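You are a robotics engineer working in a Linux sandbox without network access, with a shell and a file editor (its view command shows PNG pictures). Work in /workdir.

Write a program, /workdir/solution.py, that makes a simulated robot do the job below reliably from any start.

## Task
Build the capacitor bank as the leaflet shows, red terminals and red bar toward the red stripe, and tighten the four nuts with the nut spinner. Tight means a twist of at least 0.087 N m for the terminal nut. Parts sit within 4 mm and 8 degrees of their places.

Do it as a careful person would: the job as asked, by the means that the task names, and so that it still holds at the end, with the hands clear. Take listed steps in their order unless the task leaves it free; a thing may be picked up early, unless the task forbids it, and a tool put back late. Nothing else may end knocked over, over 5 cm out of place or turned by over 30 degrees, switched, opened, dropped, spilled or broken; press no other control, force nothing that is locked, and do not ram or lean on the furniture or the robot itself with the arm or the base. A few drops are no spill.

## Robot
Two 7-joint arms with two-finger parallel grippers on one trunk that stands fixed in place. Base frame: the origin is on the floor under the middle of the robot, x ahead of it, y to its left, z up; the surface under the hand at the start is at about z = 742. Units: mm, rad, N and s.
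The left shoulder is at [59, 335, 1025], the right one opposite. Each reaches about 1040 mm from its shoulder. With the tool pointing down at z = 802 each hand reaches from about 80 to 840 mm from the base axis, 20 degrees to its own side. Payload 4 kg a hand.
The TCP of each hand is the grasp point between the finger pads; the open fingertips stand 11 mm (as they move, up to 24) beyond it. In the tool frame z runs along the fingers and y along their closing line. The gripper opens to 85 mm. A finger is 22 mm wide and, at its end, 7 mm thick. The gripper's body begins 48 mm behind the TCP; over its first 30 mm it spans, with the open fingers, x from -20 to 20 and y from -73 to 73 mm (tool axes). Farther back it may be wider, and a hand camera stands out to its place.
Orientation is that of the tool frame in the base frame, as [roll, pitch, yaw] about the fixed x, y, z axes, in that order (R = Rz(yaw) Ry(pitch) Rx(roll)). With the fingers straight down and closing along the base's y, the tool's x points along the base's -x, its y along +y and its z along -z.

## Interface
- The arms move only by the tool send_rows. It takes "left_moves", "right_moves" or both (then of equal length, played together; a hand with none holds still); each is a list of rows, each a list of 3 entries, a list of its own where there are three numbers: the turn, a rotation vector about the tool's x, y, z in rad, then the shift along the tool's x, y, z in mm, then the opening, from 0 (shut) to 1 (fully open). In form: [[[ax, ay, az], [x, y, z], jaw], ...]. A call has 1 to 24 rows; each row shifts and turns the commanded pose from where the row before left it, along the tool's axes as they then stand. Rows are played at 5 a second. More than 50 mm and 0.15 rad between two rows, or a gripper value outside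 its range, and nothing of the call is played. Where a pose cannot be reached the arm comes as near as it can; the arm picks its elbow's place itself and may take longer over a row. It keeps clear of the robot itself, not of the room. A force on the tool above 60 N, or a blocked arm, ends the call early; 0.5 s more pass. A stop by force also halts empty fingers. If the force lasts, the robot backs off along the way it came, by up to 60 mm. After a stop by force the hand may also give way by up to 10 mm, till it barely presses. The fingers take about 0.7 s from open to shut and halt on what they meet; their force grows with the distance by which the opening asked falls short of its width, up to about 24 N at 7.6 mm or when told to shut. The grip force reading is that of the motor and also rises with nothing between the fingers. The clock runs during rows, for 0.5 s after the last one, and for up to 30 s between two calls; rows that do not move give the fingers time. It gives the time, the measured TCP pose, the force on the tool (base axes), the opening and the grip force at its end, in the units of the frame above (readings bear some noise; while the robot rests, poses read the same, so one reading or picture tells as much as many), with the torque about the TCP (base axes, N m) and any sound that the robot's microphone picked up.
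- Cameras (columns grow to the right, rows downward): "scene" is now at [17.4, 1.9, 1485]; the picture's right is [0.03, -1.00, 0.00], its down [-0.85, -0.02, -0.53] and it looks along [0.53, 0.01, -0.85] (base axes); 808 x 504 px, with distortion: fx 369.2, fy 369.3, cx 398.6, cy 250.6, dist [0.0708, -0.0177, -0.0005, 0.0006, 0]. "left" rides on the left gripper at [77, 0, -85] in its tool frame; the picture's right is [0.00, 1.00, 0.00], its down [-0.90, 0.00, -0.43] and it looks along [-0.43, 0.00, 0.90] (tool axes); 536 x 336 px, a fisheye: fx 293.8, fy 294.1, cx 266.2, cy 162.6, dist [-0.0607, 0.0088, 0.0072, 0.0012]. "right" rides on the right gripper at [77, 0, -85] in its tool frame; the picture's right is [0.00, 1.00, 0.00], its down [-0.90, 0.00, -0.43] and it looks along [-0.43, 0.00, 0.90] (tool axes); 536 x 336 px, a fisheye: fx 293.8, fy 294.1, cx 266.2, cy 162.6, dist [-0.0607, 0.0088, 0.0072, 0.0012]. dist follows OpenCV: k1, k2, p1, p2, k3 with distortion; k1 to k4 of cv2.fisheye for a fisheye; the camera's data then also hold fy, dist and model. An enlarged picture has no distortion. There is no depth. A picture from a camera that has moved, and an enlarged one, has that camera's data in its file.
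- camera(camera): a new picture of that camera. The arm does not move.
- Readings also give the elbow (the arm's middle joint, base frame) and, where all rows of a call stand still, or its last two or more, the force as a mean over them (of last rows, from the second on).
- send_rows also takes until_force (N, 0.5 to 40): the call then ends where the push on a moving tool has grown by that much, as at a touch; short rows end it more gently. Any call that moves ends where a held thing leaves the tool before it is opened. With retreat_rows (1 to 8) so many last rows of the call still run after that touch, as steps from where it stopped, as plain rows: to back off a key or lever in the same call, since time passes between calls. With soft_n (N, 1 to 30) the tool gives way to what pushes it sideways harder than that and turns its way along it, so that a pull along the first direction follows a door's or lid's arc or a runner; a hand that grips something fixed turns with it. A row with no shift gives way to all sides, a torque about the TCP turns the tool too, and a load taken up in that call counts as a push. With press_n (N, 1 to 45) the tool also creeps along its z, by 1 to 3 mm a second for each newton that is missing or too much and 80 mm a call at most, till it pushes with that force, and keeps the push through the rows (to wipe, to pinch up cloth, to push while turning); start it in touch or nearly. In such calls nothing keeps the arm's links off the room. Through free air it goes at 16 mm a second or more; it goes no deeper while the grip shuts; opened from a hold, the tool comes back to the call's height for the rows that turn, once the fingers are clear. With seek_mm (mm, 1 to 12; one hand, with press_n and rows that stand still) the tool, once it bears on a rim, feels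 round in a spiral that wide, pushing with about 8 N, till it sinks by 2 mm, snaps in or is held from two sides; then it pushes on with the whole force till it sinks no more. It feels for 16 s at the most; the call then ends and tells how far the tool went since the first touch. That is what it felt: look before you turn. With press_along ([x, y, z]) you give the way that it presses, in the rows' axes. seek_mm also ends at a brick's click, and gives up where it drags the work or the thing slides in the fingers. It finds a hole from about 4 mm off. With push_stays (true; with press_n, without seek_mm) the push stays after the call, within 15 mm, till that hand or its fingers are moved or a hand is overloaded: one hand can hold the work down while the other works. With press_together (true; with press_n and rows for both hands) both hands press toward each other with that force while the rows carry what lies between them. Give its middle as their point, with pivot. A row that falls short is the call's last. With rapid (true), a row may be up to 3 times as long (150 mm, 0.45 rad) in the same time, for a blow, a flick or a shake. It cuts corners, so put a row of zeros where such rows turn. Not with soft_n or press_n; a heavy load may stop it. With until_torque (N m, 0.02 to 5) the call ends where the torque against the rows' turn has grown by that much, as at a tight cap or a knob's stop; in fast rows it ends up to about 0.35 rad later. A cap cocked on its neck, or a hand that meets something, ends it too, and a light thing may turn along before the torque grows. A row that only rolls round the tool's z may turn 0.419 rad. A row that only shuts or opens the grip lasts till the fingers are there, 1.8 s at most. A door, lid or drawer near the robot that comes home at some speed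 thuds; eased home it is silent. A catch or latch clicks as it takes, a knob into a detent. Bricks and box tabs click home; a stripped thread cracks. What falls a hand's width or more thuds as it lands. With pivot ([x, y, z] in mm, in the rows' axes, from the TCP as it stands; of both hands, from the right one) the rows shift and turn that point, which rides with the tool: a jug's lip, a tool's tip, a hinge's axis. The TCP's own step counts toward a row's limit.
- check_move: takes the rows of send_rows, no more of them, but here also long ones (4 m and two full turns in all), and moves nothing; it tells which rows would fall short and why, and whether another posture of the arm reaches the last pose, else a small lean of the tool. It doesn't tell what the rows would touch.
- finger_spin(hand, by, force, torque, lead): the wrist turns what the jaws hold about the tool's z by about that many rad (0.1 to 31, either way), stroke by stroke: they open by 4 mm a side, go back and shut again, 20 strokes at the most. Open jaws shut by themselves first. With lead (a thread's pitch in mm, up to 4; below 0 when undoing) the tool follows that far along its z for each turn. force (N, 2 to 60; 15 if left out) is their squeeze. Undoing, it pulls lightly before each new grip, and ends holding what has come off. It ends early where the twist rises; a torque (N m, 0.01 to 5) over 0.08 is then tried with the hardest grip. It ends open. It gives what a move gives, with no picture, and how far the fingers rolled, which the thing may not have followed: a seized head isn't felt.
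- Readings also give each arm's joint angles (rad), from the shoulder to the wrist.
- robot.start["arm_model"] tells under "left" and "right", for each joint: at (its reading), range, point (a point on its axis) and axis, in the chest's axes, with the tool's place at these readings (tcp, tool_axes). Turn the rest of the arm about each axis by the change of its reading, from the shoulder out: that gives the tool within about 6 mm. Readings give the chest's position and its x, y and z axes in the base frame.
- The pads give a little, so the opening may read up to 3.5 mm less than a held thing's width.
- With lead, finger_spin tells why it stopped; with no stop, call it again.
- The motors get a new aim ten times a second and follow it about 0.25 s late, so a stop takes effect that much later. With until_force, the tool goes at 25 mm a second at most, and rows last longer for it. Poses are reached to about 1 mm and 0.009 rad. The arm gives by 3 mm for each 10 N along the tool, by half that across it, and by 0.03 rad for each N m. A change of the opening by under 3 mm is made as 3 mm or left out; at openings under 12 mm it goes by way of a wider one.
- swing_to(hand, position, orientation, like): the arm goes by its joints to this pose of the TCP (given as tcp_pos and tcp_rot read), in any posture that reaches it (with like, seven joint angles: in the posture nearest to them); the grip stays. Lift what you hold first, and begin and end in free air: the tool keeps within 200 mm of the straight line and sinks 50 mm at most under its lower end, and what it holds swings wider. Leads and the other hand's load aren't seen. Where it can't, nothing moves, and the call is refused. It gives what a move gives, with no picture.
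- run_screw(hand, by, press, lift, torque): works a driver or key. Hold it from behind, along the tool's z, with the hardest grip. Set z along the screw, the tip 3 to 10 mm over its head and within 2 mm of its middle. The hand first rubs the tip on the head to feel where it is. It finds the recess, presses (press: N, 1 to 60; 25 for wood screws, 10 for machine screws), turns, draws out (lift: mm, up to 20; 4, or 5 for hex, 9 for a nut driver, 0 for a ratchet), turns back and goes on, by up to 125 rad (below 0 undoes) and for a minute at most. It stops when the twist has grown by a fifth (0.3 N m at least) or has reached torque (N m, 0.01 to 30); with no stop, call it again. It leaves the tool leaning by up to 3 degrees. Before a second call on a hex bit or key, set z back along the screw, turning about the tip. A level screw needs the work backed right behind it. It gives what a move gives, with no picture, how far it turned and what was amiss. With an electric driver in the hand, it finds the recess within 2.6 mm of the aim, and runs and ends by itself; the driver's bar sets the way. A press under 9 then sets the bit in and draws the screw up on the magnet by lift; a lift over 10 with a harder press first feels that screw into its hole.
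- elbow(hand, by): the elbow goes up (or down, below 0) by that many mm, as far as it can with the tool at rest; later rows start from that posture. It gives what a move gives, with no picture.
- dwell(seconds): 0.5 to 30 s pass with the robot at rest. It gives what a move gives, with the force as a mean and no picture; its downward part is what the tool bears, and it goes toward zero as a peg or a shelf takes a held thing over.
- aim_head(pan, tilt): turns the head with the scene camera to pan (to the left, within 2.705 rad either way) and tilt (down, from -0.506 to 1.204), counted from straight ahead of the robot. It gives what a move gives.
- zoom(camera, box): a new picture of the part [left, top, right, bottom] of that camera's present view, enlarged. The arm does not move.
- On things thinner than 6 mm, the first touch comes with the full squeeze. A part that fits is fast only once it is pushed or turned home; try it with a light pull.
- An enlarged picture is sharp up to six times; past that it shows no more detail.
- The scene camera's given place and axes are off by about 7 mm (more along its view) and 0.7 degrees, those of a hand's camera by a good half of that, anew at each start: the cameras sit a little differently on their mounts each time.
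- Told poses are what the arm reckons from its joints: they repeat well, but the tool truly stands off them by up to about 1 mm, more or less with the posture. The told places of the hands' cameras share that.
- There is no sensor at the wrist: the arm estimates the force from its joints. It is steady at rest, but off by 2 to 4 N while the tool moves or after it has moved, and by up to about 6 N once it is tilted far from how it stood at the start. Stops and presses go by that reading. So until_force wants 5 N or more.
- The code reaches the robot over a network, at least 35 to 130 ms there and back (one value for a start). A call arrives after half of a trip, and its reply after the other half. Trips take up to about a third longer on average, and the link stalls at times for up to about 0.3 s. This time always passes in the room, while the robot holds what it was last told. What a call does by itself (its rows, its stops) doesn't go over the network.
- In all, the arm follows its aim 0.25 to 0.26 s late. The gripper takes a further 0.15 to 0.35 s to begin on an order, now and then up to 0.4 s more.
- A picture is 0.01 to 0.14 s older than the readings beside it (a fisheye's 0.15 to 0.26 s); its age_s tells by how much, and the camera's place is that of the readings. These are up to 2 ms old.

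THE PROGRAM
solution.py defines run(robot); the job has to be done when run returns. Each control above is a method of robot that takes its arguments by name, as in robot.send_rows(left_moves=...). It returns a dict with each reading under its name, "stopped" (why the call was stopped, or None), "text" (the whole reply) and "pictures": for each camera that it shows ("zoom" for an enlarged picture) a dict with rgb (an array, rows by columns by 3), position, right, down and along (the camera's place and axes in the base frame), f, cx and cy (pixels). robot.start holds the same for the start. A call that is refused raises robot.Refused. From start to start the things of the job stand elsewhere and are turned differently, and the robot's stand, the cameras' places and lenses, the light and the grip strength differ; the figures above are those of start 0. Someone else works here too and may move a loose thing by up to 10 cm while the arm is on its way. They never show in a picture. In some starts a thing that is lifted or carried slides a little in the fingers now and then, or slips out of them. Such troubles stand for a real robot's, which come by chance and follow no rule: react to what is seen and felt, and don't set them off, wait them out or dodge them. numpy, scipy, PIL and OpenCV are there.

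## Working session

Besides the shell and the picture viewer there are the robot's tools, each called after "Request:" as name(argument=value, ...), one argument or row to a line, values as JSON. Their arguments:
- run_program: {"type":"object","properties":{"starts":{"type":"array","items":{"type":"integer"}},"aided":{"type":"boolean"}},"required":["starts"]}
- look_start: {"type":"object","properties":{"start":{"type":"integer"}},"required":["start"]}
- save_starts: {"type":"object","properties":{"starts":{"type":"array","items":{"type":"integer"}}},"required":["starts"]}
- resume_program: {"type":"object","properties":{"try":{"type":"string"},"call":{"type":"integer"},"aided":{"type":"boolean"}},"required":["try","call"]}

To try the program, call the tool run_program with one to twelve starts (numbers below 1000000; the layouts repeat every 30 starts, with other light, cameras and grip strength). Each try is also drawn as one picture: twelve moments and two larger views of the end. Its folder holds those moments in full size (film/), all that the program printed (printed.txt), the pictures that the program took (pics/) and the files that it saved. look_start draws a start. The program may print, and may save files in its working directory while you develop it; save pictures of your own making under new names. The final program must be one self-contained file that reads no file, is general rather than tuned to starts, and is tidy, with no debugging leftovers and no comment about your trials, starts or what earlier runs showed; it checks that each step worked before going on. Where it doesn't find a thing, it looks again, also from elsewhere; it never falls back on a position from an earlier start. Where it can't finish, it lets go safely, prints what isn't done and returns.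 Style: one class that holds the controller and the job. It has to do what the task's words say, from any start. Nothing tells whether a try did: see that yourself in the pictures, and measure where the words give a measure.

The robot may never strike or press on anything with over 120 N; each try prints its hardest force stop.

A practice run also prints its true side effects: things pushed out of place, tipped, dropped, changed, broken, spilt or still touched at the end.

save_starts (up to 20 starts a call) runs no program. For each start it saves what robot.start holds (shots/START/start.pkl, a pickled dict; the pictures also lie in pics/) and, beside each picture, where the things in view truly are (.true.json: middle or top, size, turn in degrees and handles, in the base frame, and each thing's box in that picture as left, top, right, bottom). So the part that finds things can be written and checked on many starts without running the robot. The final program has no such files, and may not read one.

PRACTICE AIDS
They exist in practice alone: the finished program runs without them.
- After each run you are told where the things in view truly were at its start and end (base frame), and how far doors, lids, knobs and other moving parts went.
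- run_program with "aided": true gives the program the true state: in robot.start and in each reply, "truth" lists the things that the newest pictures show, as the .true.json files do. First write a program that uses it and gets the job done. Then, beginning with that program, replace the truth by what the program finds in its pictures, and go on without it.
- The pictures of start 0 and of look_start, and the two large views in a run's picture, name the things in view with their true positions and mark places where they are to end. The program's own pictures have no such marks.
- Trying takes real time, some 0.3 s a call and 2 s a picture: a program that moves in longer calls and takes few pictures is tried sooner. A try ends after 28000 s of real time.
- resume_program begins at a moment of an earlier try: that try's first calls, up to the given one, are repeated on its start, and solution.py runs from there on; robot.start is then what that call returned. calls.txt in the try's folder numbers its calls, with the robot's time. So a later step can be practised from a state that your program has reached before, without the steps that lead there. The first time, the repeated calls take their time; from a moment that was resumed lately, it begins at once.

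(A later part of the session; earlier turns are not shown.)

```bash
cd /workdir; cat > pr.sh <<'E'
#!/bin/bash
# compact log: best fit per picture
awk '/ fit /{k=$1 $3; if(k!=last && last!="") print keep; last=k; keep=$0; next} {if(last!=""){print keep; last=""}} /=> \[\]$/{next} {print}' /workdir/runs/$1*/printed.txt | sed -E "s/swing_to \{.*\} =>/swing_to =>/; s/; the commanded pose is now the measured one//; s/ \| -?0.0 -?0.0 / | /g" | cut -c1-${2:-230}
E
./pr.sh 018_start61 300 | sed -n '/MARK g capacitor 2 call 594/,$p' | grep -v "grip\|let_go\|lower\|fetch\|attempt\| plan \|sees" | cut -c1-280
```

```text
=== MARK g capacitor 2 call 594 t 936.8
   [598] fit spinner q=0.56 (475.1 -199.9 754.5 | 0.0 2.2 -6.9) d=(2.5 -2.6 0.1 | 1.1)
[598 t942 r1579] sight left spinner [ 480.  -206.   755.3] -> True
   [604] fit spinner q=0.46 (470.0 -199.0 754.9 | 0.0 2.2 -6.9) d=(-0.1 -0.1 -0.0 | 1.1)
[604 t962 r1602] sight right spinner [ 475.11 -199.9   754.45] -> True
   [609] fit spinner q=0.49 (469.2 -199.5 754.9 | 0.0 2.2 -6.8) d=(-0.8 -0.6 -0.0 | 0.1)
   [619] fit spinner q=0.86 (468.9 -199.6 792.6 | -0.2 -0.8 -6.7) d=(0.2 -0.3 -5.9 | 0.0 -3.1 -0.1)
[619 t982 r1632] check_hold right -> True (0.2 0.3 19.4 | -180.0 3.1 0.1) [134.35   0.54  12.15]
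[619 t982 r1632] pick right spinner (0.0 0.0 13.5 | 180.0 0.0 0.0) -> True
   [626] fit spinner q=0.84 (423.9 18.1 1029.4 | -1.7 83.3 -101.9) d=(0.5 1.0 0.2 | 0.0 -3.4 -0.2)
[626 t998 r1659] check_hold right -> True (0.8 -0.6 19.2 | -179.9 6.5 0.3) [134.2    0.06   4.05]
   [634] fit spinner q=0.20 (422.9 13.6 1026.7 | -1.5 85.9 -101.9) d=(2.9 -0.5 4.8 | 0.0 2.4 0.2)
[640 t1023 r1706] hand_over left (-60.0 0.0 0.0 | 90.0 0.0 90.0) 30.00 -> None
[645 t1040 r1736] take_spinner left -> None
   [649] fit nut q=1.00 (399.2 107.1 841.2 | 169.1) d=(-0.3 2.0 -0.0 | 9.0)
   [653] fit spinner q=0.38 (433.0 37.8 1007.6 | 109.6 88.7 134.7) d=(2.7 0.2 -0.5 | 0.0 0.3 0.2)
[653 t1050 r1767] check_hold left -> True (0.0 -0.0 60.0 | -90.0 -90.0 0.0) [  0.   -0.  194.3]
[660 t1078 r1842] stroke w0.5 L(0.8 1.4 4.6) T(-1.4 -1.3 3.8) idle 0.05 elbow [85.0, 74.0, 1357.9] 
[664 t1095 r1898] stroke w1.0 L(1.0 0.8 4.6) T(0.3 -0.4 3.7) idle 0.02 elbow [87.1, 67.0, 1353.1] 
[668 t1112 r1946] stroke w1.5 L(0.6 -0.8 4.3) T(1.2 0.3 3.7) idle 0.02 elbow [89.8, 60.9, 1347.1] 
   [672] fit nut q=0.97 (399.0 107.0 841.2 | 177.9) d=(0.2 0.1 -0.0 | 8.8)
   [676] fit spinner q=0.83 (432.3 33.8 1006.0 | -126.1 89.3 -101.0) d=(4.1 -0.3 -0.9 | -0.0 0.5 -0.6)
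[676 t1122 r1970] check_hold left -> True (-0.3 -0.9 64.1 | 48.3 -89.2 -138.3) [ -1.66  -2.07 198.41]
[683 t1144 r2037] stroke w0.5 L(0.6 0.9 -0.5) T(-1.2 -0.1 -9.7) idle 0.02 elbow [89.1, 75.9, 1359.9] 
[687 t1161 r2093] stroke w1.0 L(-0.5 0.0 -1.4) T(0.5 0.5 -9.6) idle 0.01 elbow [88.2, 71.1, 1356.1] 
[691 t1179 r2146] stroke w1.5 L(0.8 0.6 -5.4) T(0.1 -0.1 -6.0) idle 0.00 elbow [90.0, 68.0, 1353.0] 
   [695] fit nut q=1.00 (399.9 107.5 841.2 | -178.4) d=(-0.9 -0.5 0.0 | 3.7)
   [699] fit spinner q=0.88 (433.8 37.6 1015.9 | 78.8 89.7 104.2) d=(-5.7 0.7 0.8 | -0.0 -0.5 0.9)
[699 t1188 r2169] check_hold left -> True (0.4 0.0 58.4 | -85.5 -89.7 -4.5) [  1.16  -0.06 192.74]
[706 t1210 r2229] stroke w0.5 L(0.1 0.9 -2.6) T(-1.1 -0.3 -10.0) idle -0.00 elbow [89.9, 73.9, 1358.1] 
[710 t1227 r2284] stroke w1.0 L(-0.8 -0.8 -3.3) T(-0.0 0.8 -9.5) idle -0.00 elbow [90.0, 69.0, 1354.1] 
[714 t1245 r2343] stroke w1.5 L(0.2 -0.9 -3.9) T(0.4 1.2 -9.8) idle -0.01 elbow [90.0, 69.9, 1353.9] 
   [718] fit nut q=1.00 (400.4 108.4 841.2 | -164.2) d=(-0.5 -0.9 0.0 | 14.2)
   [722] fit spinner q=0.89 (434.5 34.8 1009.8 | 61.8 89.5 87.1) d=(-0.2 0.1 -0.0 | -0.0 -0.2 0.1)
[722 t1255 r2367] check_hold left -> True (0.5 -0.0 58.3 | -107.2 -89.6 17.2) [  1.42   0.28 192.55]
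[729 t1276 r2433] stroke w0.5 L(0.2 0.1 -4.5) T(-0.4 0.5 -9.8) idle -0.01 elbow [91.1, 59.1, 1345.9] 
[737 t1292 r2487] stroke w1.0 L(-0.5 0.0 -5.0) T(0.9 0.3 -7.4)@3.66! 0.15 0.06 0.29 0.21 0.19 idle -0.01 elbow [124.0, 239.9, 1431.0] 
[737 t1292 r2487] tighten left 1 -> None
   [741] fit nut q=0.93 (410.9 44.2 841.2 | 142.8) d=(-1.1 -1.9 0.0 | 1.5)
   [745] fit spinner q=0.92 (435.4 -33.2 1010.4 | 77.3 89.7 96.2) d=(-0.1 -0.1 0.1 | -0.2)
[745 t1310 r2527] check_hold left -> True (0.4 0.1 58.1 | -114.3 -89.8 24.3) [  0.92   0.3  192.42]
[752 t1331 r2593] stroke w0.5 L(-0.5 0.4 0.0) T(-0.7 -0.0 -9.9) idle 0.08 elbow [96.1, 57.0, 1343.9] 
[756 t1348 r2651] stroke w1.0 L(0.6 -0.2 -0.2) T(-0.8 -0.0 -9.6) idle 0.04 elbow [99.1, 53.2, 1338.9] 
[760 t1366 r2708] stroke w1.5 L(-1.3 0.5 -1.0) T(0.8 -0.2 -9.7) idle 0.04 elbow [100.3, 70.0, 1353.0] 
   [764] fit nut q=1.00 (411.4 44.2 841.2 | 130.8) d=(-0.4 -0.3 0.0 | -12.0)
   [768] fit spinner q=0.90 (437.8 -31.9 1013.6 | -73.3 89.7 -54.0) d=(-3.5 -0.5 0.1 | -0.0 0.1 -0.6)
[768 t1375 r2729] check_hold left -> True (-0.1 0.2 54.6 | 88.4 -89.6 -178.4) [ -0.99   0.16 188.89]
[775 t1396 r2794] stroke w0.5 L(0.7 0.5 -1.7) T(-1.6 -0.4 -9.6) idle 0.03 elbow [95.7, 47.9, 1335.1] 
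[779 t1414 r2851] stroke w1.0 L(-0.2 -0.9 -2.2) T(-0.8 0.0 -9.4) idle 0.02 elbow [97.2, 70.2, 1354.0] 
[783 t1431 r2902] stroke w1.5 L(-0.1 0.6 -2.9) T(-0.3 -0.2 -9.4) idle 0.02 elbow [97.9, 72.1, 1355.1] 
   [787] fit nut q=1.00 (411.2 44.2 841.2 | 129.7) d=(0.1 0.1 0.0 | -1.1)
   [791] fit spinner q=0.95 (437.2 -30.1 1011.0 | -104.4 89.8 -85.1) d=(-0.7 0.2 -0.0 | -0.0 -0.1 0.2)
[791 t1440 r2921] check_hold left -> True (0.2 0.2 53.9 | 108.5 -89.8 161.5) [ -0.2    0.28 188.22]
[798 t1461 r2973] stroke w0.5 L(0.3 1.2 -2.8) T(-0.9 -0.7 -3.4) idle 0.02 elbow [98.0, 43.9, 1331.0] 
[804 t1478 r3037] stroke w1.0 L(-0.2 0.5 -3.8) T(-1.5 -0.4 -8.8)@4.46! 0.15 0.25 0.23 idle 0.02 elbow [159.9, 216.9, 1418.0] 
[804 t1478 r3037] tighten left 2 -> None
   [808] fit nut q=0.47 (387.6 46.2 841.2 | 154.8) d=(-0.5 -0.2 0.0 | 4.1)
   [812] fit nut q=1.00 (389.5 46.8 841.2 | 151.5) d=(-1.9 -1.6 -0.0 | 0.9)
   [816] fit spinner q=0.89 (468.9 20.5 1016.0 | 98.5 89.4 116.2) d=(-5.8 0.3 0.4 | 0.0 0.2 0.6)
[816 t1502 r3090] check_hold left -> True (0.5 0.5 48.2 | -69.1 -89.5 -20.9) [  1.57   0.11 182.45]
[823 t1523 r3151] stroke w0.5 L(-0.7 0.4 1.0) T(-0.6 -0.0 -8.9) idle 0.07 elbow [75.1, 40.0, 1328.7] 
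[827 t1540 r3209] stroke w1.0 L(0.3 -0.3 -0.0) T(-0.9 -0.3 -9.1) idle 0.01 elbow [77.9, 65.0, 1352.2] 
[831 t1558 r3262] stroke w1.5 L(0.5 0.9 -3.6) T(0.3 -2.2 -4.1) idle 0.03 elbow [75.0, 29.9, 1320.0] 
   [835] fit nut q=0.97 (389.5 46.7 841.2 | 143.1) d=(-0.0 0.1 0.0 | -8.4)
   [839] fit spinner q=0.91 (414.6 -31.6 1013.7 | -97.5 88.9 -79.7) d=(-3.6 -0.3 -0.4 | 0.0 -0.1 -0.4)
[839 t1568 r3286] check_hold left -> True (-0.5 0.1 44.6 | 87.3 -88.9 -177.3) [ -3.04   0.02 178.84]
[846 t1590 r3338] stroke w0.5 L(-0.7 0.4 -0.3) T(0.6 -0.7 -1.0) idle 0.01 elbow [75.2, 64.9, 1350.9] 
[850 t1613 r3405] stroke w1.0 L(0.0 0.2 -0.8) T(-1.2 0.2 -8.3) idle -0.01 elbow [75.1, 32.0, 1322.2] 
[851 t1615 r3408] stroke w1.5 L(-0.6 -0.7 -1.9) idle -0.01 elbow [76.1, 31.0, 1320.9] 
Trouble: row 6 steps farther than a row can; nothing moved
   [862] fit spinner q=0.91 (422.1 13.5 1030.7 | -115.8 89.1 144.4) d=(-0.6 0.3 -0.0 | -0.0 0.1 0.4)
[862 t1644 r3460] check_hold left -> True (-0.2 0.1 44.0 | 74.7 -89.3 -164.7) [ -1.94  -0.35 178.28]
[868 t1655 r3479] hand_over right (0.0 0.0 13.5 | 180.0 0.0 0.0) 27 -> None
   [878] fit spinner q=0.89 (469.6 -200.5 783.7 | -0.3 3.3 -6.3) d=(-0.0 -0.2 -1.8 | 0.0 1.1 0.7)
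[878 t1678 r3522] check_hold right -> True (-0.0 0.2 15.4 | -180.0 -1.1 -0.7) [134.26  -1.47  17.93]
[882 t1684 r3532] put_down right (469.2 -199.5 754.9 | 0.0 2.2 -6.8) -> None
[882 t1684 r3532] return_spinner left -> None
   [888] fit plate q=0.42 (403.3 62.8 741.2 | -100.9) d=(-0.7 1.8 0.0 | 3.1)
[888 t1698 r3552] sight left plate [404.4   75.59 741.15] -> False
[892 t1705 r3564] survey -> None
   [896] fit plate q=0.76 (405.5 75.6 741.2 | -100.5) d=(-5.1 1.3 0.0 | 3.5)
[896 t1712 r3575] sight left plate [404.  72. 742.] -> True
   [900] fit spinner q=0.39 (466.8 -198.1 754.5 | 0.0 2.2 -6.6) d=(0.2 -3.1 0.0 | -0.1 0.0 1.4)
[900 t1717 r3583] sight left spinner [ 478.  -204.   755.3] -> False
[904 t1726 r3598] survey -> None
   [908] fit spinner q=0.39 (467.7 -197.3 754.5 | 0.0 2.2 -7.0) d=(1.0 -2.2 0.0 | 1.0)
[908 t1734 r3610] sight left spinner [ 478.  -204.   755.3] -> False
[912 t1742 r3622] survey -> None
   [916] fit spinner q=0.37 (466.7 -197.3 754.5 | -0.0 2.2 -7.1) d=(0.0 -2.3 0.0 | 0.9)
[916 t1752 r3634] sight left spinner [ 478.  -204.   755.3] -> False
[920 t1760 r3643] sight left spinner [330. 220. 742.] -> False
[924 t1766 r3652] sight left spinner [330.  40. 742.] -> False
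   [928] fit spinner q=0.11 (389.9 -208.9 754.5 | 0.0 2.2 -165.4) d=(-1.7 4.5 -0.1 | 0.1 0.0 -1.4)
[928 t1770 r3659] sight left spinner [ 330. -140.  742.] -> False
[934 t1781 r3676] sight right spinner [ 330. -320.  742.] -> False
[940 t1790 r3689] sight left spinner [500. 220. 742.] -> False
[944 t1794 r3696] sight left spinner [500.  40. 742.] -> False
   [948] fit spinner q=0.52 (473.4 -198.6 754.5 | 0.0 2.2 -6.4) d=(2.6 -1.2 0.1 | -0.1 0.0 1.6)
[948 t1798 r3703] sight left spinner [ 500. -140.  742.] -> True
   [954] fit spinner q=0.41 (469.7 -198.0 754.9 | -0.0 2.2 -6.3) d=(1.4 -0.2 0.1 | -0.1 0.0 1.7)
[954 t1811 r3722] sight right spinner [ 473.42 -198.57  754.45] -> False
[958 t1818 r3734] survey -> None
   [962] fit spinner q=0.57 (472.8 -198.9 754.9 | 0.0 2.2 -6.2) d=(3.8 0.7 0.1 | -0.1 0.0 1.8)
[962 t1826 r3745] sight right spinner [ 478.  -204.   755.3] -> True
   [967] fit spinner q=0.59 (473.0 -198.5 754.9 | -0.0 2.2 -6.7) d=(0.2 0.4 0.0 | -0.5)
   [976] fit spinner q=0.90 (473.0 -198.8 797.4 | 0.1 2.3 -6.4) d=(-0.0 -0.1 -0.0 | 0.0 0.1 0.4)
[976 t1845 r3773] check_hold right -> True (-0.0 0.1 13.6 | -180.0 -0.1 -0.4) [134.29  -0.94  13.79]
[976 t1845 r3773] pick right spinner (0.0 0.0 13.5 | 180.0 0.0 0.0) -> True
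   [983] fit spinner q=0.91 (422.5 12.7 1030.3 | 7.4 86.6 -92.5) d=(0.1 0.3 1.0 | -0.0 -3.2 0.0)
[983 t1861 r3802] check_hold right -> True (0.1 -0.3 12.6 | 180.0 3.1 -0.5) [134.18  -1.35   5.24]
   [991] fit spinner q=0.31 (422.1 11.9 1029.1 | 17.6 87.6 -82.3) d=(1.1 -0.3 0.6 | 0.0 1.1 0.3)
[997 t1886 r3846] hand_over left (-60.0 0.0 0.0 | 90.0 0.0 90.0) 30.00 -> None
[1002 t1903 r3879] take_spinner left -> None
   [1006] fit nut q=0.43 (419.4 101.1 842.0 | -10.7) d=(0.7 0.3 0.0 | 5.8)
   [1010] fit nut q=0.60 (419.6 101.7 842.0 | -45.3) d=(0.3 1.1 0.0 | -8.8)
   [1014] fit spinner q=0.84 (502.9 86.8 1009.1 | 170.8 89.1 -163.0) d=(0.8 0.1 -1.0 | 0.0 0.8 0.0)
[1014 t1918 r3913] check_hold left -> True (0.1 -1.0 60.8 | -2.3 -89.2 -87.7) [  0.22  -2.96 195.14]
[1021 t1939 r3976] stroke w0.5 L(0.7 -0.3 -2.2) T(-0.6 2.0 -2.9) idle 0.09 elbow [108.0, 77.0, 1358.1] 
[1025 t1957 r4033] stroke w1.0 L(0.5 1.3 -2.5) T(-0.7 -0.2 -3.0) idle 0.08 elbow [109.0, 74.2, 1354.9] 
[1026 t1958 r4037] stroke w1.5 L(-0.5 -0.0 -3.1) idle 0.07 elbow [110.1, 73.1, 1354.0] 
Trouble: row 5 steps farther than a row can; nothing moved
   [1037] fit spinner q=0.87 (422.4 13.7 1029.5 | -176.0 89.3 84.2) d=(0.2 0.1 0.5 | -0.0 -0.1 0.0)
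[1037 t1985 r4096] check_hold left -> True (0.2 -0.6 61.1 | -5.7 -89.3 -84.3) [  0.37  -2.15 195.37]
[1043 t1997 r4116] hand_over right (0.0 0.0 13.5 | 180.0 0.0 0.0) 27 -> None
   [1053] fit spinner q=0.90 (469.3 -200.3 783.6 | 0.1 2.3 -6.5) d=(-0.0 -0.4 -1.5 | -0.0 0.3 0.3)
[1053 t2020 r4157] check_hold right -> True (-0.0 0.4 15.1 | 180.0 -0.3 -0.3) [134.29  -0.33  15.78]
[1057 t2026 r4166] put_down right (469.2 -199.5 754.9 | 0.0 2.2 -6.8) -> None
[1057 t2026 r4166] return_spinner left -> None
   [1063] fit plate q=0.39 (405.2 72.8 741.2 | -100.9) d=(-2.3 1.7 0.0 | 3.1)
[1063 t2040 r4186] sight left plate [404.  72. 742.] -> False
[1067 t2047 r4196] survey -> None
   [1071] fit plate q=0.81 (405.3 76.0 741.2 | -100.5) d=(1.2 -1.6 0.0 | -4.5)
[1071 t2054 r4206] sight left plate [410.  72. 742.] -> True
   [1075] fit spinner q=0.41 (464.5 -196.7 754.5 | -0.0 2.2 -7.8) d=(-0.8 2.2 -0.0 | 0.2)
[1075 t2060 r4216] sight left spinner [ 474.  -204.   755.3] -> False
[1079 t2068 r4228] survey -> None
   [1083] fit spinner q=0.41 (464.8 -196.8 754.5 | 0.0 2.2 -7.7) d=(-0.3 0.1 -0.0 | 0.3)
[1083 t2077 r4241] sight left spinner [ 474.  -204.   755.3] -> False
[1087 t2086 r4254] survey -> None
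   [1091] fit spinner q=0.44 (464.6 -196.8 754.5 | -0.0 2.2 -7.8) d=(-0.4 0.2 -0.0 | 0.2)
[1091 t2096 r4268] sight left spinner [ 474.  -204.   755.3] -> False
[1095 t2104 r4278] sight left spinner [330. 220. 742.] -> False
[1099 t2108 r4285] sight left spinner [330.  40. 742.] -> False
   [1103] fit spinner q=0.09 (384.9 -208.7 754.5 | 0.0 2.2 -165.1) d=(-0.8 4.1 -0.0 | -1.1)
[1103 t2113 r4293] sight left spinner [ 330. -140.  742.] -> False
   [1109] fit spinner q=0.07 (387.4 -211.2 754.9 | 0.0 2.2 -160.9) d=(-2.2 1.0 -0.1 | -0.9)
[1109 t2126 r4310] sight right spinner [ 330. -320.  742.] -> False
[1115 t2136 r4323] sight left spinner [500. 220. 742.] -> False
[1119 t2140 r4329] sight left spinner [500.  40. 742.] -> False
   [1123] fit spinner q=0.56 (469.6 -197.5 754.5 | 0.0 2.2 -7.2) d=(0.9 -2.4 0.0 | 0.8)
[1123 t2144 r4336] sight left spinner [ 500. -140.  742.] -> True
   [1129] fit spinner q=0.59 (469.2 -198.4 754.9 | 0.0 2.2 -7.0) d=(2.5 0.5 0.1 | 1.0)
[1129 t2158 r4354] sight right spinner [ 469.59 -197.49  754.45] -> True
   [1134] fit spinner q=0.59 (469.2 -197.9 754.9 | 0.0 2.2 -7.5) d=(-0.0 0.5 -0.0 | -0.5)
   [1145] fit spinner q=0.89 (469.9 -198.4 795.7 | -0.0 2.6 -7.1) d=(-0.0 -0.3 -2.5 | 0.0 0.6 0.4)
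[1145 t2178 r4386] check_hold right -> True (-0.0 0.3 16.1 | -180.0 -0.6 -0.4) [134.25  -0.66  17.4 ]
[1145 t2178 r4386] pick right spinner (0.0 0.0 13.5 | 180.0 0.0 0.0) -> True
   [1146] send_rows {} => ['stopped in row 6 (right hand): the held thing left the tool']
Trouble: the right hand did not arrive (stopped in row 6 (right hand): the held thing left the tool)
=== MARK tighten_nuts  call 1147 t 2181.3
=== MARK clear_hands  call 1150 t 2189.6
Not done: tightening the nuts and laying the spinner back; straightening the capacitor 1; straightening the capacitor 2
```

```bash
cd /workdir; ./pr.sh 018_start61 300 | sed -n '/MARK g capacitor 1 call 102/,/MARK g capacitor 2 call 232/p' | grep -v "grip\|let_go\|fetch\|attempt" | cut -c1-200 | head -50; echo; echo ======65; ./pr.sh 018_start65 300 | grep -E "fit plate|fit nut|fit stud|MARK|fit cap" | cut -c1-150 | head -90
```

```text
=== MARK g capacitor 1 call 102 t 201.3
   [108] fit capacitor q=0.90 (431.6 217.5 741.2 | 10.7) d=(-1.4 0.5 0.0 | 10.7)
[108 t215 r354] sight left capacitor 2 [434. 214. 742.] -> True
[108 t215 r354] plan capacitor 2 -> [1, left, (0.0 0.0 74.8 | 180.0 0.0 0.0), 0]
   [113] fit capacitor q=0.82 (431.1 217.2 741.2 | 10.7) d=(-0.6 -0.2 0.0 | 0.1)
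[115 t227 r369] lower left (431.1 217.2 816.0 | 180.0 0.0 10.7) -> 0.40 F [0.9, -1.0, 2.6] w 70.4
   [120] send_rows {} => ['stopped in row 4 (left hand): the held thing left the tool']
Trouble: the left hand did not arrive (stopped in row 4 (left hand): the held thing left the tool)
   [126] fit plate q=0.96 (404.9 76.1 741.2 | -100.5) d=(-1.6 1.6 0.0 | -0.5)
[126 t246 r397] sight left plate [404.04  75.74 741.15] -> True
[130 t252 r408] survey -> None
   [134] fit capacitor q=0.86 (430.1 220.7 741.2 | 7.9) d=(-0.9 -0.3 0.0 | 7.9)
[134 t259 r419] sight left capacitor 2 [432. 216. 742.] -> True
[134 t259 r419] plan capacitor 2 -> [1, left, (0.0 0.0 74.8 | 180.0 0.0 0.0), 0]
   [139] fit capacitor q=0.83 (429.5 220.2 741.2 | 8.0) d=(-0.7 -0.4 0.0 | 0.1)
[142 t272 r436] lower left (429.5 220.2 816.0 | 180.0 0.0 8.0) -> 0.90 F [-0.2, -0.9, 1.6] w 70.4
   [148] fit capacitor q=0.85 (429.3 219.6 801.1 | 0.1 0.0 7.7) d=(0.5 -0.4 0.4 | 0.1 0.0 -0.2)
[148 t278 r447] check_hold left -> True (0.5 0.4 74.4 | -179.9 -0.0 0.2)
[148 t278 r447] pick left capacitor 2 (0.0 0.0 74.8 | 180.0 0.0 0.0) -> True
   [152] fit plate q=0.22 (406.6 75.3 742.0 | -100.3) d=(-1.0 -1.6 0.0 | -0.3)
   [156] fit plate q=0.21 (407.7 74.5 742.0 | -100.5) d=(-0.5 -0.3 0.0 | -0.5)
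   [160] fit plate q=0.33 (406.3 75.2 742.0 | -98.6) d=(-0.9 -1.9 0.0 | 1.4)
   [164] fit plate q=0.12 (407.3 74.9 742.0 | -99.5) d=(-0.8 -0.9 0.0 | 0.5)
   [168] fit plate q=0.39 (406.5 75.3 742.0 | -98.2) d=(-1.0 -1.7 0.0 | 1.8)
[168 t305 r496] sees left (403.2 43.9 821.4 | 179.9 -0.0 -99.8) [plate] -> False
Trouble: the plate is not seen in its place
[172 t319 r522] survey -> None
   [177] fit capacitor q=0.85 (298.8 -198.7 771.4 | 0.1 0.1 -4.1) d=(-1.0 0.6 -1.1 | -3.8)
[177 t331 r543] check_hold left -> True (-0.5 -0.2 75.5 | -180.0 -0.1 4.0)
[179 t334 r547] lower left (300.4 -200.1 812.5 | 180.0 -0.1 4.0) 6 -> 4.67 F [1.2, -0.7, -0.2] w 49.7
[181 t337 r551] put_down left (300.0 -200.0 742.0 | 0.0) -> None
   [187] fit plate q=0.86 (404.9 76.2 741.2 | -100.4) d=(2.5 2.4 0.0 | -0.4)
[187 t350 r564] sight left plate [408.  74. 742.] -> True
   [193] fit capacitor q=0.93 (301.0 -200.3 741.6 | -2.6) d=(-0.2 -1.1 0.0 | -2.6)
[193 t361 r575] sight right capacitor 2 [ 300.29 -200.21  741.68] -> True
[193 t361 r575] plan capacitor 2 -> [1, left, (0.0 0.0 74.8 | 180.0 0.0 0.0), 0]
   [199] fit capacitor q=0.84 (301.4 -200.2 741.2 | -3.1) d=(-0.9 0.9 0.0 | 8.9)
[199 t374 r591] sight left capacitor 2 [ 301.05 -200.29  741.58] -> True
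   [204] fit capacitor q=0.85 (301.1 -200.6 741.2 | -2.6) d=(-0.3 -0.4 0.0 | 0.5)
[207 t385 r603] lower left (301.1 -200.6 816.0 | 180.0 0.0 -2.6) -> -0.10 F [1.1, -2.6, 0.4] w 70.8
   [214] fit capacitor q=0.90 (300.6 -201.9 801.1 | -0.1 0.1 -2.4) d=(-0.3 -0.4 0.3 | 0.1)
[214 t392 r614] check_hold left -> True (-0.3 0.4 74.5 | -180.0 -0.0 -0.1)
[214 t392 r614] pick left capacitor 2 (0.0 0.0 74.8 | 180.0 0.0 0.0) -> True
   [218] fit plate q=0.93 (404.5 76.0 741.2 | -100.4) d=(0.3 -0.3 0.0 | -0.0)
[218 t404 r631] sees left (399.7 45.3 820.7 | 180.0 -0.0 -100.5) [plate] -> True
   [223] fit capacitor q=0.92 (399.9 46.5 788.3 | 0.2 0.3 -102.3) d=(0.0 -0.1 -0.7 | -0.0 0.1 -2.1)
[223 t410 r642] check_hold left -> True (-0.3 0.5 75.3 | -180.0 -0.1 1.9)
[227 t415 r649] lower left (399.4 45.2 818.4 | 180.0 -0.1 -98.5) -> 3.77 F [-0.2, 0.2, 6.0] w 49.9
[227 t415 r649] insert left (398.9 45.5 746.2 | -100.4) -> True
   [231] fit capacitor q=0.91 (399.2 45.6 746.2 | -100.9) d=(-0.1 0.2 0.0 | -0.5)

======65
   [10] fit plate q=0.92 (401.5 -87.0 746.2 | -75.6) d=(0.6 2.4 4.2 | 0.4)
   [31] fit plate q=0.94 (401.1 -86.0 741.2 | -76.0) d=(-1.1 -0.2 -5.0 | -0.4) mount (-0.4 -0.6 4.3 | 0.2 -0.0 0.4)
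   [37] fit plate q=0.81 (401.2 -84.1 742.7 | -75.7) d=(1.8 2.8 0.7 | 0.3)
   [58] fit plate q=0.94 (401.6 -85.8 741.4 | -75.8) d=(1.7 -0.1 -1.3 | -0.1) mount (0.6 2.6 1.9 | 0.5 0.1 0.1)
=== MARK prepare  call 59 t 116.9
   [63] fit capacitor q=0.91 (557.9 9.0 741.4 | -107.6) d=(-0.3 0.8 0.0 | 4.4)
   [68] fit capacitor q=0.97 (557.9 9.3 741.4 | -106.7) d=(-0.3 -0.0 0.0 | 0.9)
   [75] fit capacitor q=0.92 (558.2 8.6 801.8 | 0.2 0.1 -107.0) d=(0.6 -0.0 -0.6 | -0.0 0.1 -0.3)
   [79] fit plate q=0.91 (401.4 -86.0 741.4 | -75.9) d=(0.1 -0.3 0.0 | -0.1)
   [84] fit capacitor q=0.88 (394.3 -55.8 790.1 | -0.2 0.0 -75.7) d=(-0.3 0.1 1.0 | -0.0 -0.2 -0.0)
   [93] fit capacitor q=0.95 (394.1 -55.5 746.4 | -74.6) d=(-0.3 0.4 0.0 | 1.2)
=== MARK g capacitor 1 call 94 t 158.0
   [98] fit capacitor q=0.93 (516.2 -112.3 741.4 | -11.3) d=(-0.9 0.5 0.0 | 0.7)
   [103] fit capacitor q=0.89 (515.8 -111.9 741.4 | -10.4) d=(-0.5 0.3 0.0 | 0.9)
   [114] fit capacitor q=0.93 (516.1 -111.9 801.6 | 0.0 -0.1 -10.6) d=(0.3 0.2 0.1 | 0.1 -0.1 -0.1)
   [118] fit plate q=0.90 (401.2 -86.0 741.4 | -75.8) d=(-0.0 -0.1 0.0 | 0.0)
   [123] fit capacitor q=0.90 (408.6 -116.9 789.4 | 0.0 -0.2 -76.0) d=(-0.2 0.1 -0.2 | -0.2)
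   [131] fit capacitor q=0.91 (409.0 -115.5 746.4 | -75.4) d=(-0.5 0.3 0.0 | 0.4)
=== MARK g capacitor 2 call 132 t 205.0
   [159] fit capacitor q=0.95 (393.5 -56.5 746.4 | -76.3) d=(0.8 -0.7 0.0 | -1.8)
   [161] fit capacitor q=1.00 (408.5 -116.4 746.4 | -75.5) d=(0.7 -0.8 0.0 | -0.1)
=== MARK g barrier call 176 t 268.9
=== MARK g red bar call 214 t 323.1
=== MARK g blue bar call 249 t 379.8
   [257] fit nut q=1.00 (638.8 79.6 757.4 | -94.1) d=(0.2 0.2 0.0 | -0.1)
   [262] fit nut q=1.00 (638.7 80.1 757.4 | -94.0) d=(-0.5 -0.2 0.0 | 0.0)
   [269] fit nut q=1.00 (639.5 79.2 780.7 | 0.1 0.3 -93.7) d=(1.0 0.7 0.1 | -0.1 0.2 0.0)
   [273] fit stud q=0.86 (383.3 -59.1 842.4 | -75.8) d=(-0.3 0.5 0.0 | -0.0)
   [278] fit nut q=0.82 (383.0 -59.3 867.7 | -0.3 0.3 68.6) d=(0.1 0.2 0.1 | 0.0 0.1 0.2)
   [288] fit nut q=1.00 (383.1 -58.8 841.4 | 125.3) d=(0.4 0.0 0.0 | 0.2)
=== MARK g 1 call 289 t 455.4
   [295] fit nut q=0.30 (638.4 78.9 757.4 | -92.8) d=(0.2 -0.4 0.0 | 1.3)
   [297] fit nut q=1.00 (635.9 37.6 757.4 | -93.7) d=(-0.3 -0.0 0.0 | 0.4)
   [302] fit nut q=1.00 (635.6 38.1 757.4 | -93.9) d=(-0.5 -0.3 0.0 | -0.2)
   [312] fit nut q=1.00 (635.3 37.8 780.0 | -0.1 0.1 -93.9) d=(0.7 0.7 0.5 | -0.2 0.3 -0.0)
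   [316] fit stud q=0.86 (419.9 -113.4 842.4 | -75.8) d=(-0.7 0.6 0.0 | -0.0)
   [321] fit nut q=1.00 (419.9 -113.0 867.3 | -0.2 0.1 67.8) d=(-0.1 0.1 0.1 | 0.0 0.1 0.1)
   [331] fit nut q=1.00 (419.3 -114.0 841.4 | 124.3) d=(-0.1 0.8 0.0 | 0.4)
=== MARK g 2 call 332 t 521.4
   [338] fit nut q=0.33 (638.6 78.9 757.4 | -94.8) d=(0.3 -0.1 0.0 | -0.9)
   [340] fit nut q=0.30 (635.7 37.7 757.4 | -94.4) d=(-0.3 -0.2 0.0 | -0.6)
   [342] fit nut q=1.00 (632.9 -4.3 757.4 | -94.4) d=(-0.3 -0.1 0.0 | -0.6)
   [347] fit nut q=1.00 (632.9 -4.0 757.4 | -94.2) d=(-0.3 -0.1 0.0 | 0.2)
   [354] fit nut q=1.00 (633.1 -4.2 781.5 | -0.1 0.2 -94.0) d=(-0.2 -0.1 0.7 | -0.1 0.2 0.3)
   [358] fit stud q=1.00 (398.4 -118.5 842.4 | -75.8) d=(-1.0 0.4 0.0 | -0.0)
   [363] fit nut q=0.94 (398.3 -117.8 867.2 | -0.1 0.3 66.1) d=(-0.3 -0.2 0.5 | -0.0 0.1 0.0)
   [374] fit nut q=0.87 (398.2 -118.3 841.4 | 137.0) d=(0.3 -0.0 -0.0 | 17.7)
=== MARK g 3 call 375 t 586.5
   [381] fit nut q=0.30 (638.4 78.8 757.4 | -93.2) d=(0.6 -0.1 0.0 | 0.6)
   [383] fit nut q=0.27 (635.5 37.6 757.4 | -92.3) d=(-0.0 -0.2 0.0 | 1.5)
   [385] fit nut q=0.33 (632.5 -4.4 757.4 | -93.9) d=(0.0 -0.3 0.0 | -0.1)
   [387] fit nut q=1.00 (629.9 -46.1 757.4 | -94.0) d=(-0.2 -0.1 0.0 | -0.2)
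   [392] fit nut q=1.00 (630.0 -45.6 757.4 | -94.1) d=(-0.5 0.1 0.0 | -0.0)
   [399] fit nut q=1.00 (630.7 -45.5 780.8 | -0.2 0.6 -94.0) d=(0.2 0.1 1.3 | -0.3 0.4 0.0)
   [403] fit stud q=0.73 (405.0 -53.4 842.4 | -75.8) d=(-0.5 0.8 0.0 | -0.0)
   [408] fit nut q=0.94 (404.2 -53.4 868.2 | -0.4 0.5 70.7) d=(0.1 0.2 0.5 | -0.1 0.1 0.0)
   [416] fit nut q=0.33 (405.7 -52.7 841.4 | 95.6) d=(0.3 -1.1 0.0 | -23.7)
   [420] fit nut q=0.43 (404.8 -53.5 841.4 | 172.6) d=(0.2 0.1 0.0 | 13.2)
   [424] fit nut q=0.23 (403.6 -52.7 841.4 | 133.0) d=(1.5 0.3 0.0 | -6.4)
   [428] fit nut q=0.47 (406.2 -52.4 841.4 | 150.2) d=(-0.2 -1.6 0.0 | 10.8)
   [432] fit nut q=0.23 (407.4 -54.2 841.4 | 130.6) d=(-2.3 -1.0 0.0 | -8.8)
   [436] fit nut q=0.63 (404.8 -51.8 841.4 | 137.6) d=(1.2 -1.1 0.0 | -1.8)
=== MARK g 4 call 437 t 674.7
   [441] fit plate q=0.02 (400.4 -85.8 741.4 | -75.9) d=(-0.4 -0.7 0.0 | -0.1)
   [443] fit nut q=0.17 (382.7 -56.9 841.4 | 158.2) d=(1.4 -1.3 0.0 | 12.9)
   [445] fit nut q=0.50 (406.1 -51.4 841.4 | 142.5) d=(-0.7 -1.2 0.0 | 4.9)
   [449] fit plate q=0.06 (401.7 -85.8 741.4 | -74.8) d=(-0.1 0.5 0.0 | 1.0)
   [451] fit nut q=0.23 (383.5 -56.9 841.4 | 178.6) d=(0.8 -1.8 0.0 | 33.3)
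   [453] fit nut q=0.53 (404.9 -51.4 841.4 | 134.4) d=(0.2 -0.3 0.0 | -3.2)
   [457] fit plate q=0.08 (401.1 -84.9 741.4 | -75.5) d=(-1.1 0.1 0.0 | 0.3)
   [459] fit nut q=0.27 (383.3 -57.6 841.4 | 165.4) d=(0.5 -1.1 0.0 | 20.0)
   [461] fit nut q=0.43 (406.4 -51.7 841.4 | 148.8) d=(-1.1 -1.1 0.0 | 11.2)
   [465] fit plate q=0.06 (400.7 -86.2 741.4 | -75.7) d=(0.0 -0.6 0.0 | 0.1)
   [467] fit nut q=0.33 (384.0 -59.9 841.4 | 163.0) d=(-1.4 -0.0 0.0 | 37.7)
   [469] fit nut q=0.60 (405.4 -52.9 841.4 | 143.2) d=(-1.0 0.7 0.0 | -14.5)
   [473] fit plate q=0.03 (401.8 -85.8 741.4 | -75.3) d=(-0.1 0.6 0.0 | 0.5)
   [475] fit nut q=0.27 (382.0 -56.7 841.4 | 117.7) d=(2.3 0.6 0.0 | 12.5)
   [481] fit plate q=0.95 (378.0 -52.8 741.4 | -151.7) d=(2.8 0.5 0.0 | 0.3)
   [485] fit plate q=0.90 (378.5 -52.8 741.4 | -151.7) d=(-0.4 0.2 0.0 | 0.0)
   [487] fit nut q=1.00 (401.7 -27.2 841.4 | 42.4) d=(1.8 -0.1 0.0 | -7.1)
   [489] fit nut q=0.53 (412.2 -47.9 841.4 | 31.7) d=(1.0 0.2 0.0 | -15.5)
   [493] fit nut q=0.37 (411.0 -47.8 841.4 | 84.6) d=(0.7 0.9 0.0 | 17.3)
   [497] fit nut q=0.50 (411.8 -48.4 841.4 | 28.5) d=(0.4 0.1 0.0 | -18.7)
   [501] fit nut q=0.50 (410.6 -48.3 841.4 | 85.5) d=(0.1 1.1 0.0 | 18.2)
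   [505] fit nut q=0.53 (410.5 -48.5 841.4 | 86.1) d=(0.2 1.2 0.0 | -1.3)
   [511] fit plate q=0.89 (378.5 -52.6 741.4 | -151.7) d=(4.7 -1.6 0.0 | 0.3)
   [515] fit plate q=0.88 (378.0 -52.8 741.4 | -151.7) d=(0.6 -0.0 0.0 | 0.1)
   [517] fit nut q=1.00 (401.3 -27.3 841.4 | 42.5) d=(0.0 -0.0 -0.0 | 0.1)
   [519] fit nut q=0.50 (411.7 -48.1 841.4 | 86.4) d=(0.7 -0.5 0.0 | -1.0)
   [523] fit nut q=0.37 (411.0 -47.9 841.4 | 87.4) d=(0.9 0.2 0.0 | 0.1)
```

```bash
cd /workdir; ./pr.sh 018_start65 300 | sed -n '/\[399\] fit/,/\[420\]/p'; sed -n 405,417p runs/018_start65/calls.txt | cut -c1-400; ls runs/018_start65/ | grep f04 | head -30; ls runs/018_start65/film
```

```text
   [399] fit nut q=1.00 (630.7 -45.5 780.8 | -0.2 0.6 -94.0) d=(0.2 0.1 1.3 | -0.3 0.4 0.0)
[399 t617 r1081] check_hold left -> True (0.2 0.0 23.0 | 179.7 -0.4 30.0)
[399 t617 r1081] pick left nut (0.0 0.0 24.3 | 180.0 0.0 30.0) -> True
[399 t617 r1081] fetch nut [(404.3 -54.1 842.4 | -75.8), (404.3 -54.1 842.4 | 104.2)] -> [left, 0]
   [403] fit stud q=0.73 (405.0 -53.4 842.4 | -75.8) d=(-0.5 0.8 0.0 | -0.0)
[403 t631 r1108] sees left (404.3 -54.4 865.4 | 180.0 0.0 100.6) [stud] -> True
   [408] fit nut q=0.94 (404.2 -53.4 868.2 | -0.4 0.5 70.7) d=(0.1 0.2 0.5 | -0.1 0.1 0.0)
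[408 t635 r1117] check_hold left -> True (0.4 -0.2 22.5 | 179.7 -0.5 29.9)
[410 t637 r1121] lower left (405.2 -53.8 860.9 | -180.0 0.0 100.7) 5 -> 2.98 F [0.8, 0.2, 2.4] w 9.9
[413 t649 r1158] grip left 14 -> 13.10 F [-1.3, -2.5, 2.0] w 13.1
[414 t650 r1161] let_go left 14 30 -> None
   [416] fit nut q=0.33 (405.7 -52.7 841.4 | 95.6) d=(0.3 -1.1 0.0 | -23.7)
   [420] fit nut q=0.43 (404.8 -53.5 841.4 | 172.6) d=(0.2 0.1 0.0 | 13.2)
405 633.4 s swing_to
406 634.4 s send_rows
407 635.4 s dwell
408 635.5 s zoom
409 636.3 s send_rows
410 637.4 s send_rows
411 638.6 s send_rows
412 646.9 s send_rows
413 648.9 s send_rows
414 649.8 s send_rows
415 650.9 s dwell
416 650.9 s zoom
417 652.6 s send_rows
f0403_stud.jpg
f0403_stud.pkl
f0408_nut.jpg
f0416_nut.jpg
f0416_nut.pkl
f0420_nut.jpg
f0420_nut.pkl
f0424_nut.jpg
f0424_nut.pkl
f0428_nut.jpg
f0428_nut.pkl
f0432_nut.jpg
f0432_nut.pkl
f0436_nut.jpg
f0436_nut.pkl
f0441_plate.jpg
f0441_plate.pkl
f0443_nut.jpg
f0443_nut.pkl
f0445_nut.jpg
f0445_nut.pkl
f0449_plate.jpg
f0449_plate.pkl
f0451_nut.jpg
f0451_nut.pkl
f0453_nut.jpg
f0453_nut.pkl
f0457_plate.jpg
f0457_plate.pkl
f0459_nut.jpg
00_0s.png
01_42s.png
02_87s.png
03_112s.png
04_157s.png
05_199s.png
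06_279s.png
07_349s.png
08_488s.png
09_606s.png
10_786s.png
11_835s.png
```

```bash
cd /workdir; cat mont.py; python3 -c "
from mont import mont
import cv2
d='runs/018_start65/'
ims=[cv2.resize(cv2.imread(d+f),(400,400)) for f in ['f0403_stud.jpg','f0408_nut.jpg','f0416_nut.jpg','f0436_nut.jpg','f0485_plate.jpg','f0487_nut.jpg','f0489_nut.jpg','f0497_nut.jpg']]
import numpy as np
cv2.imwrite('pics/a.png',np.vstack([np.hstack(ims[:4]),np.hstack(ims[4:])]))"
```

```text
import sys,cv2,numpy as np
def mont(out,files,cols=2,scale=1.0):
    ims=[cv2.imread(f) if isinstance(f,str) else f for f in files]
    ims=[cv2.resize(i,None,fx=scale,fy=scale,interpolation=cv2.INTER_AREA if scale<1 else cv2.INTER_CUBIC) for i in ims]
    h=max(i.shape[0] for i in ims);w=max(i.shape[1] for i in ims)
    rows=(len(ims)+cols-1)//cols
    M=np.zeros((rows*h,cols*w,3),np.uint8)
    for k,i in enumerate(ims):
        M[k//cols*h:k//cols*h+i.shape[0],k%cols*w:k%cols*w+i.shape[1]]=i
    cv2.imwrite(out,M)
if __name__=='__main__':
    mont(sys.argv[1],sys.argv[4:],int(sys.argv[2]),float(sys.argv[3]))
```

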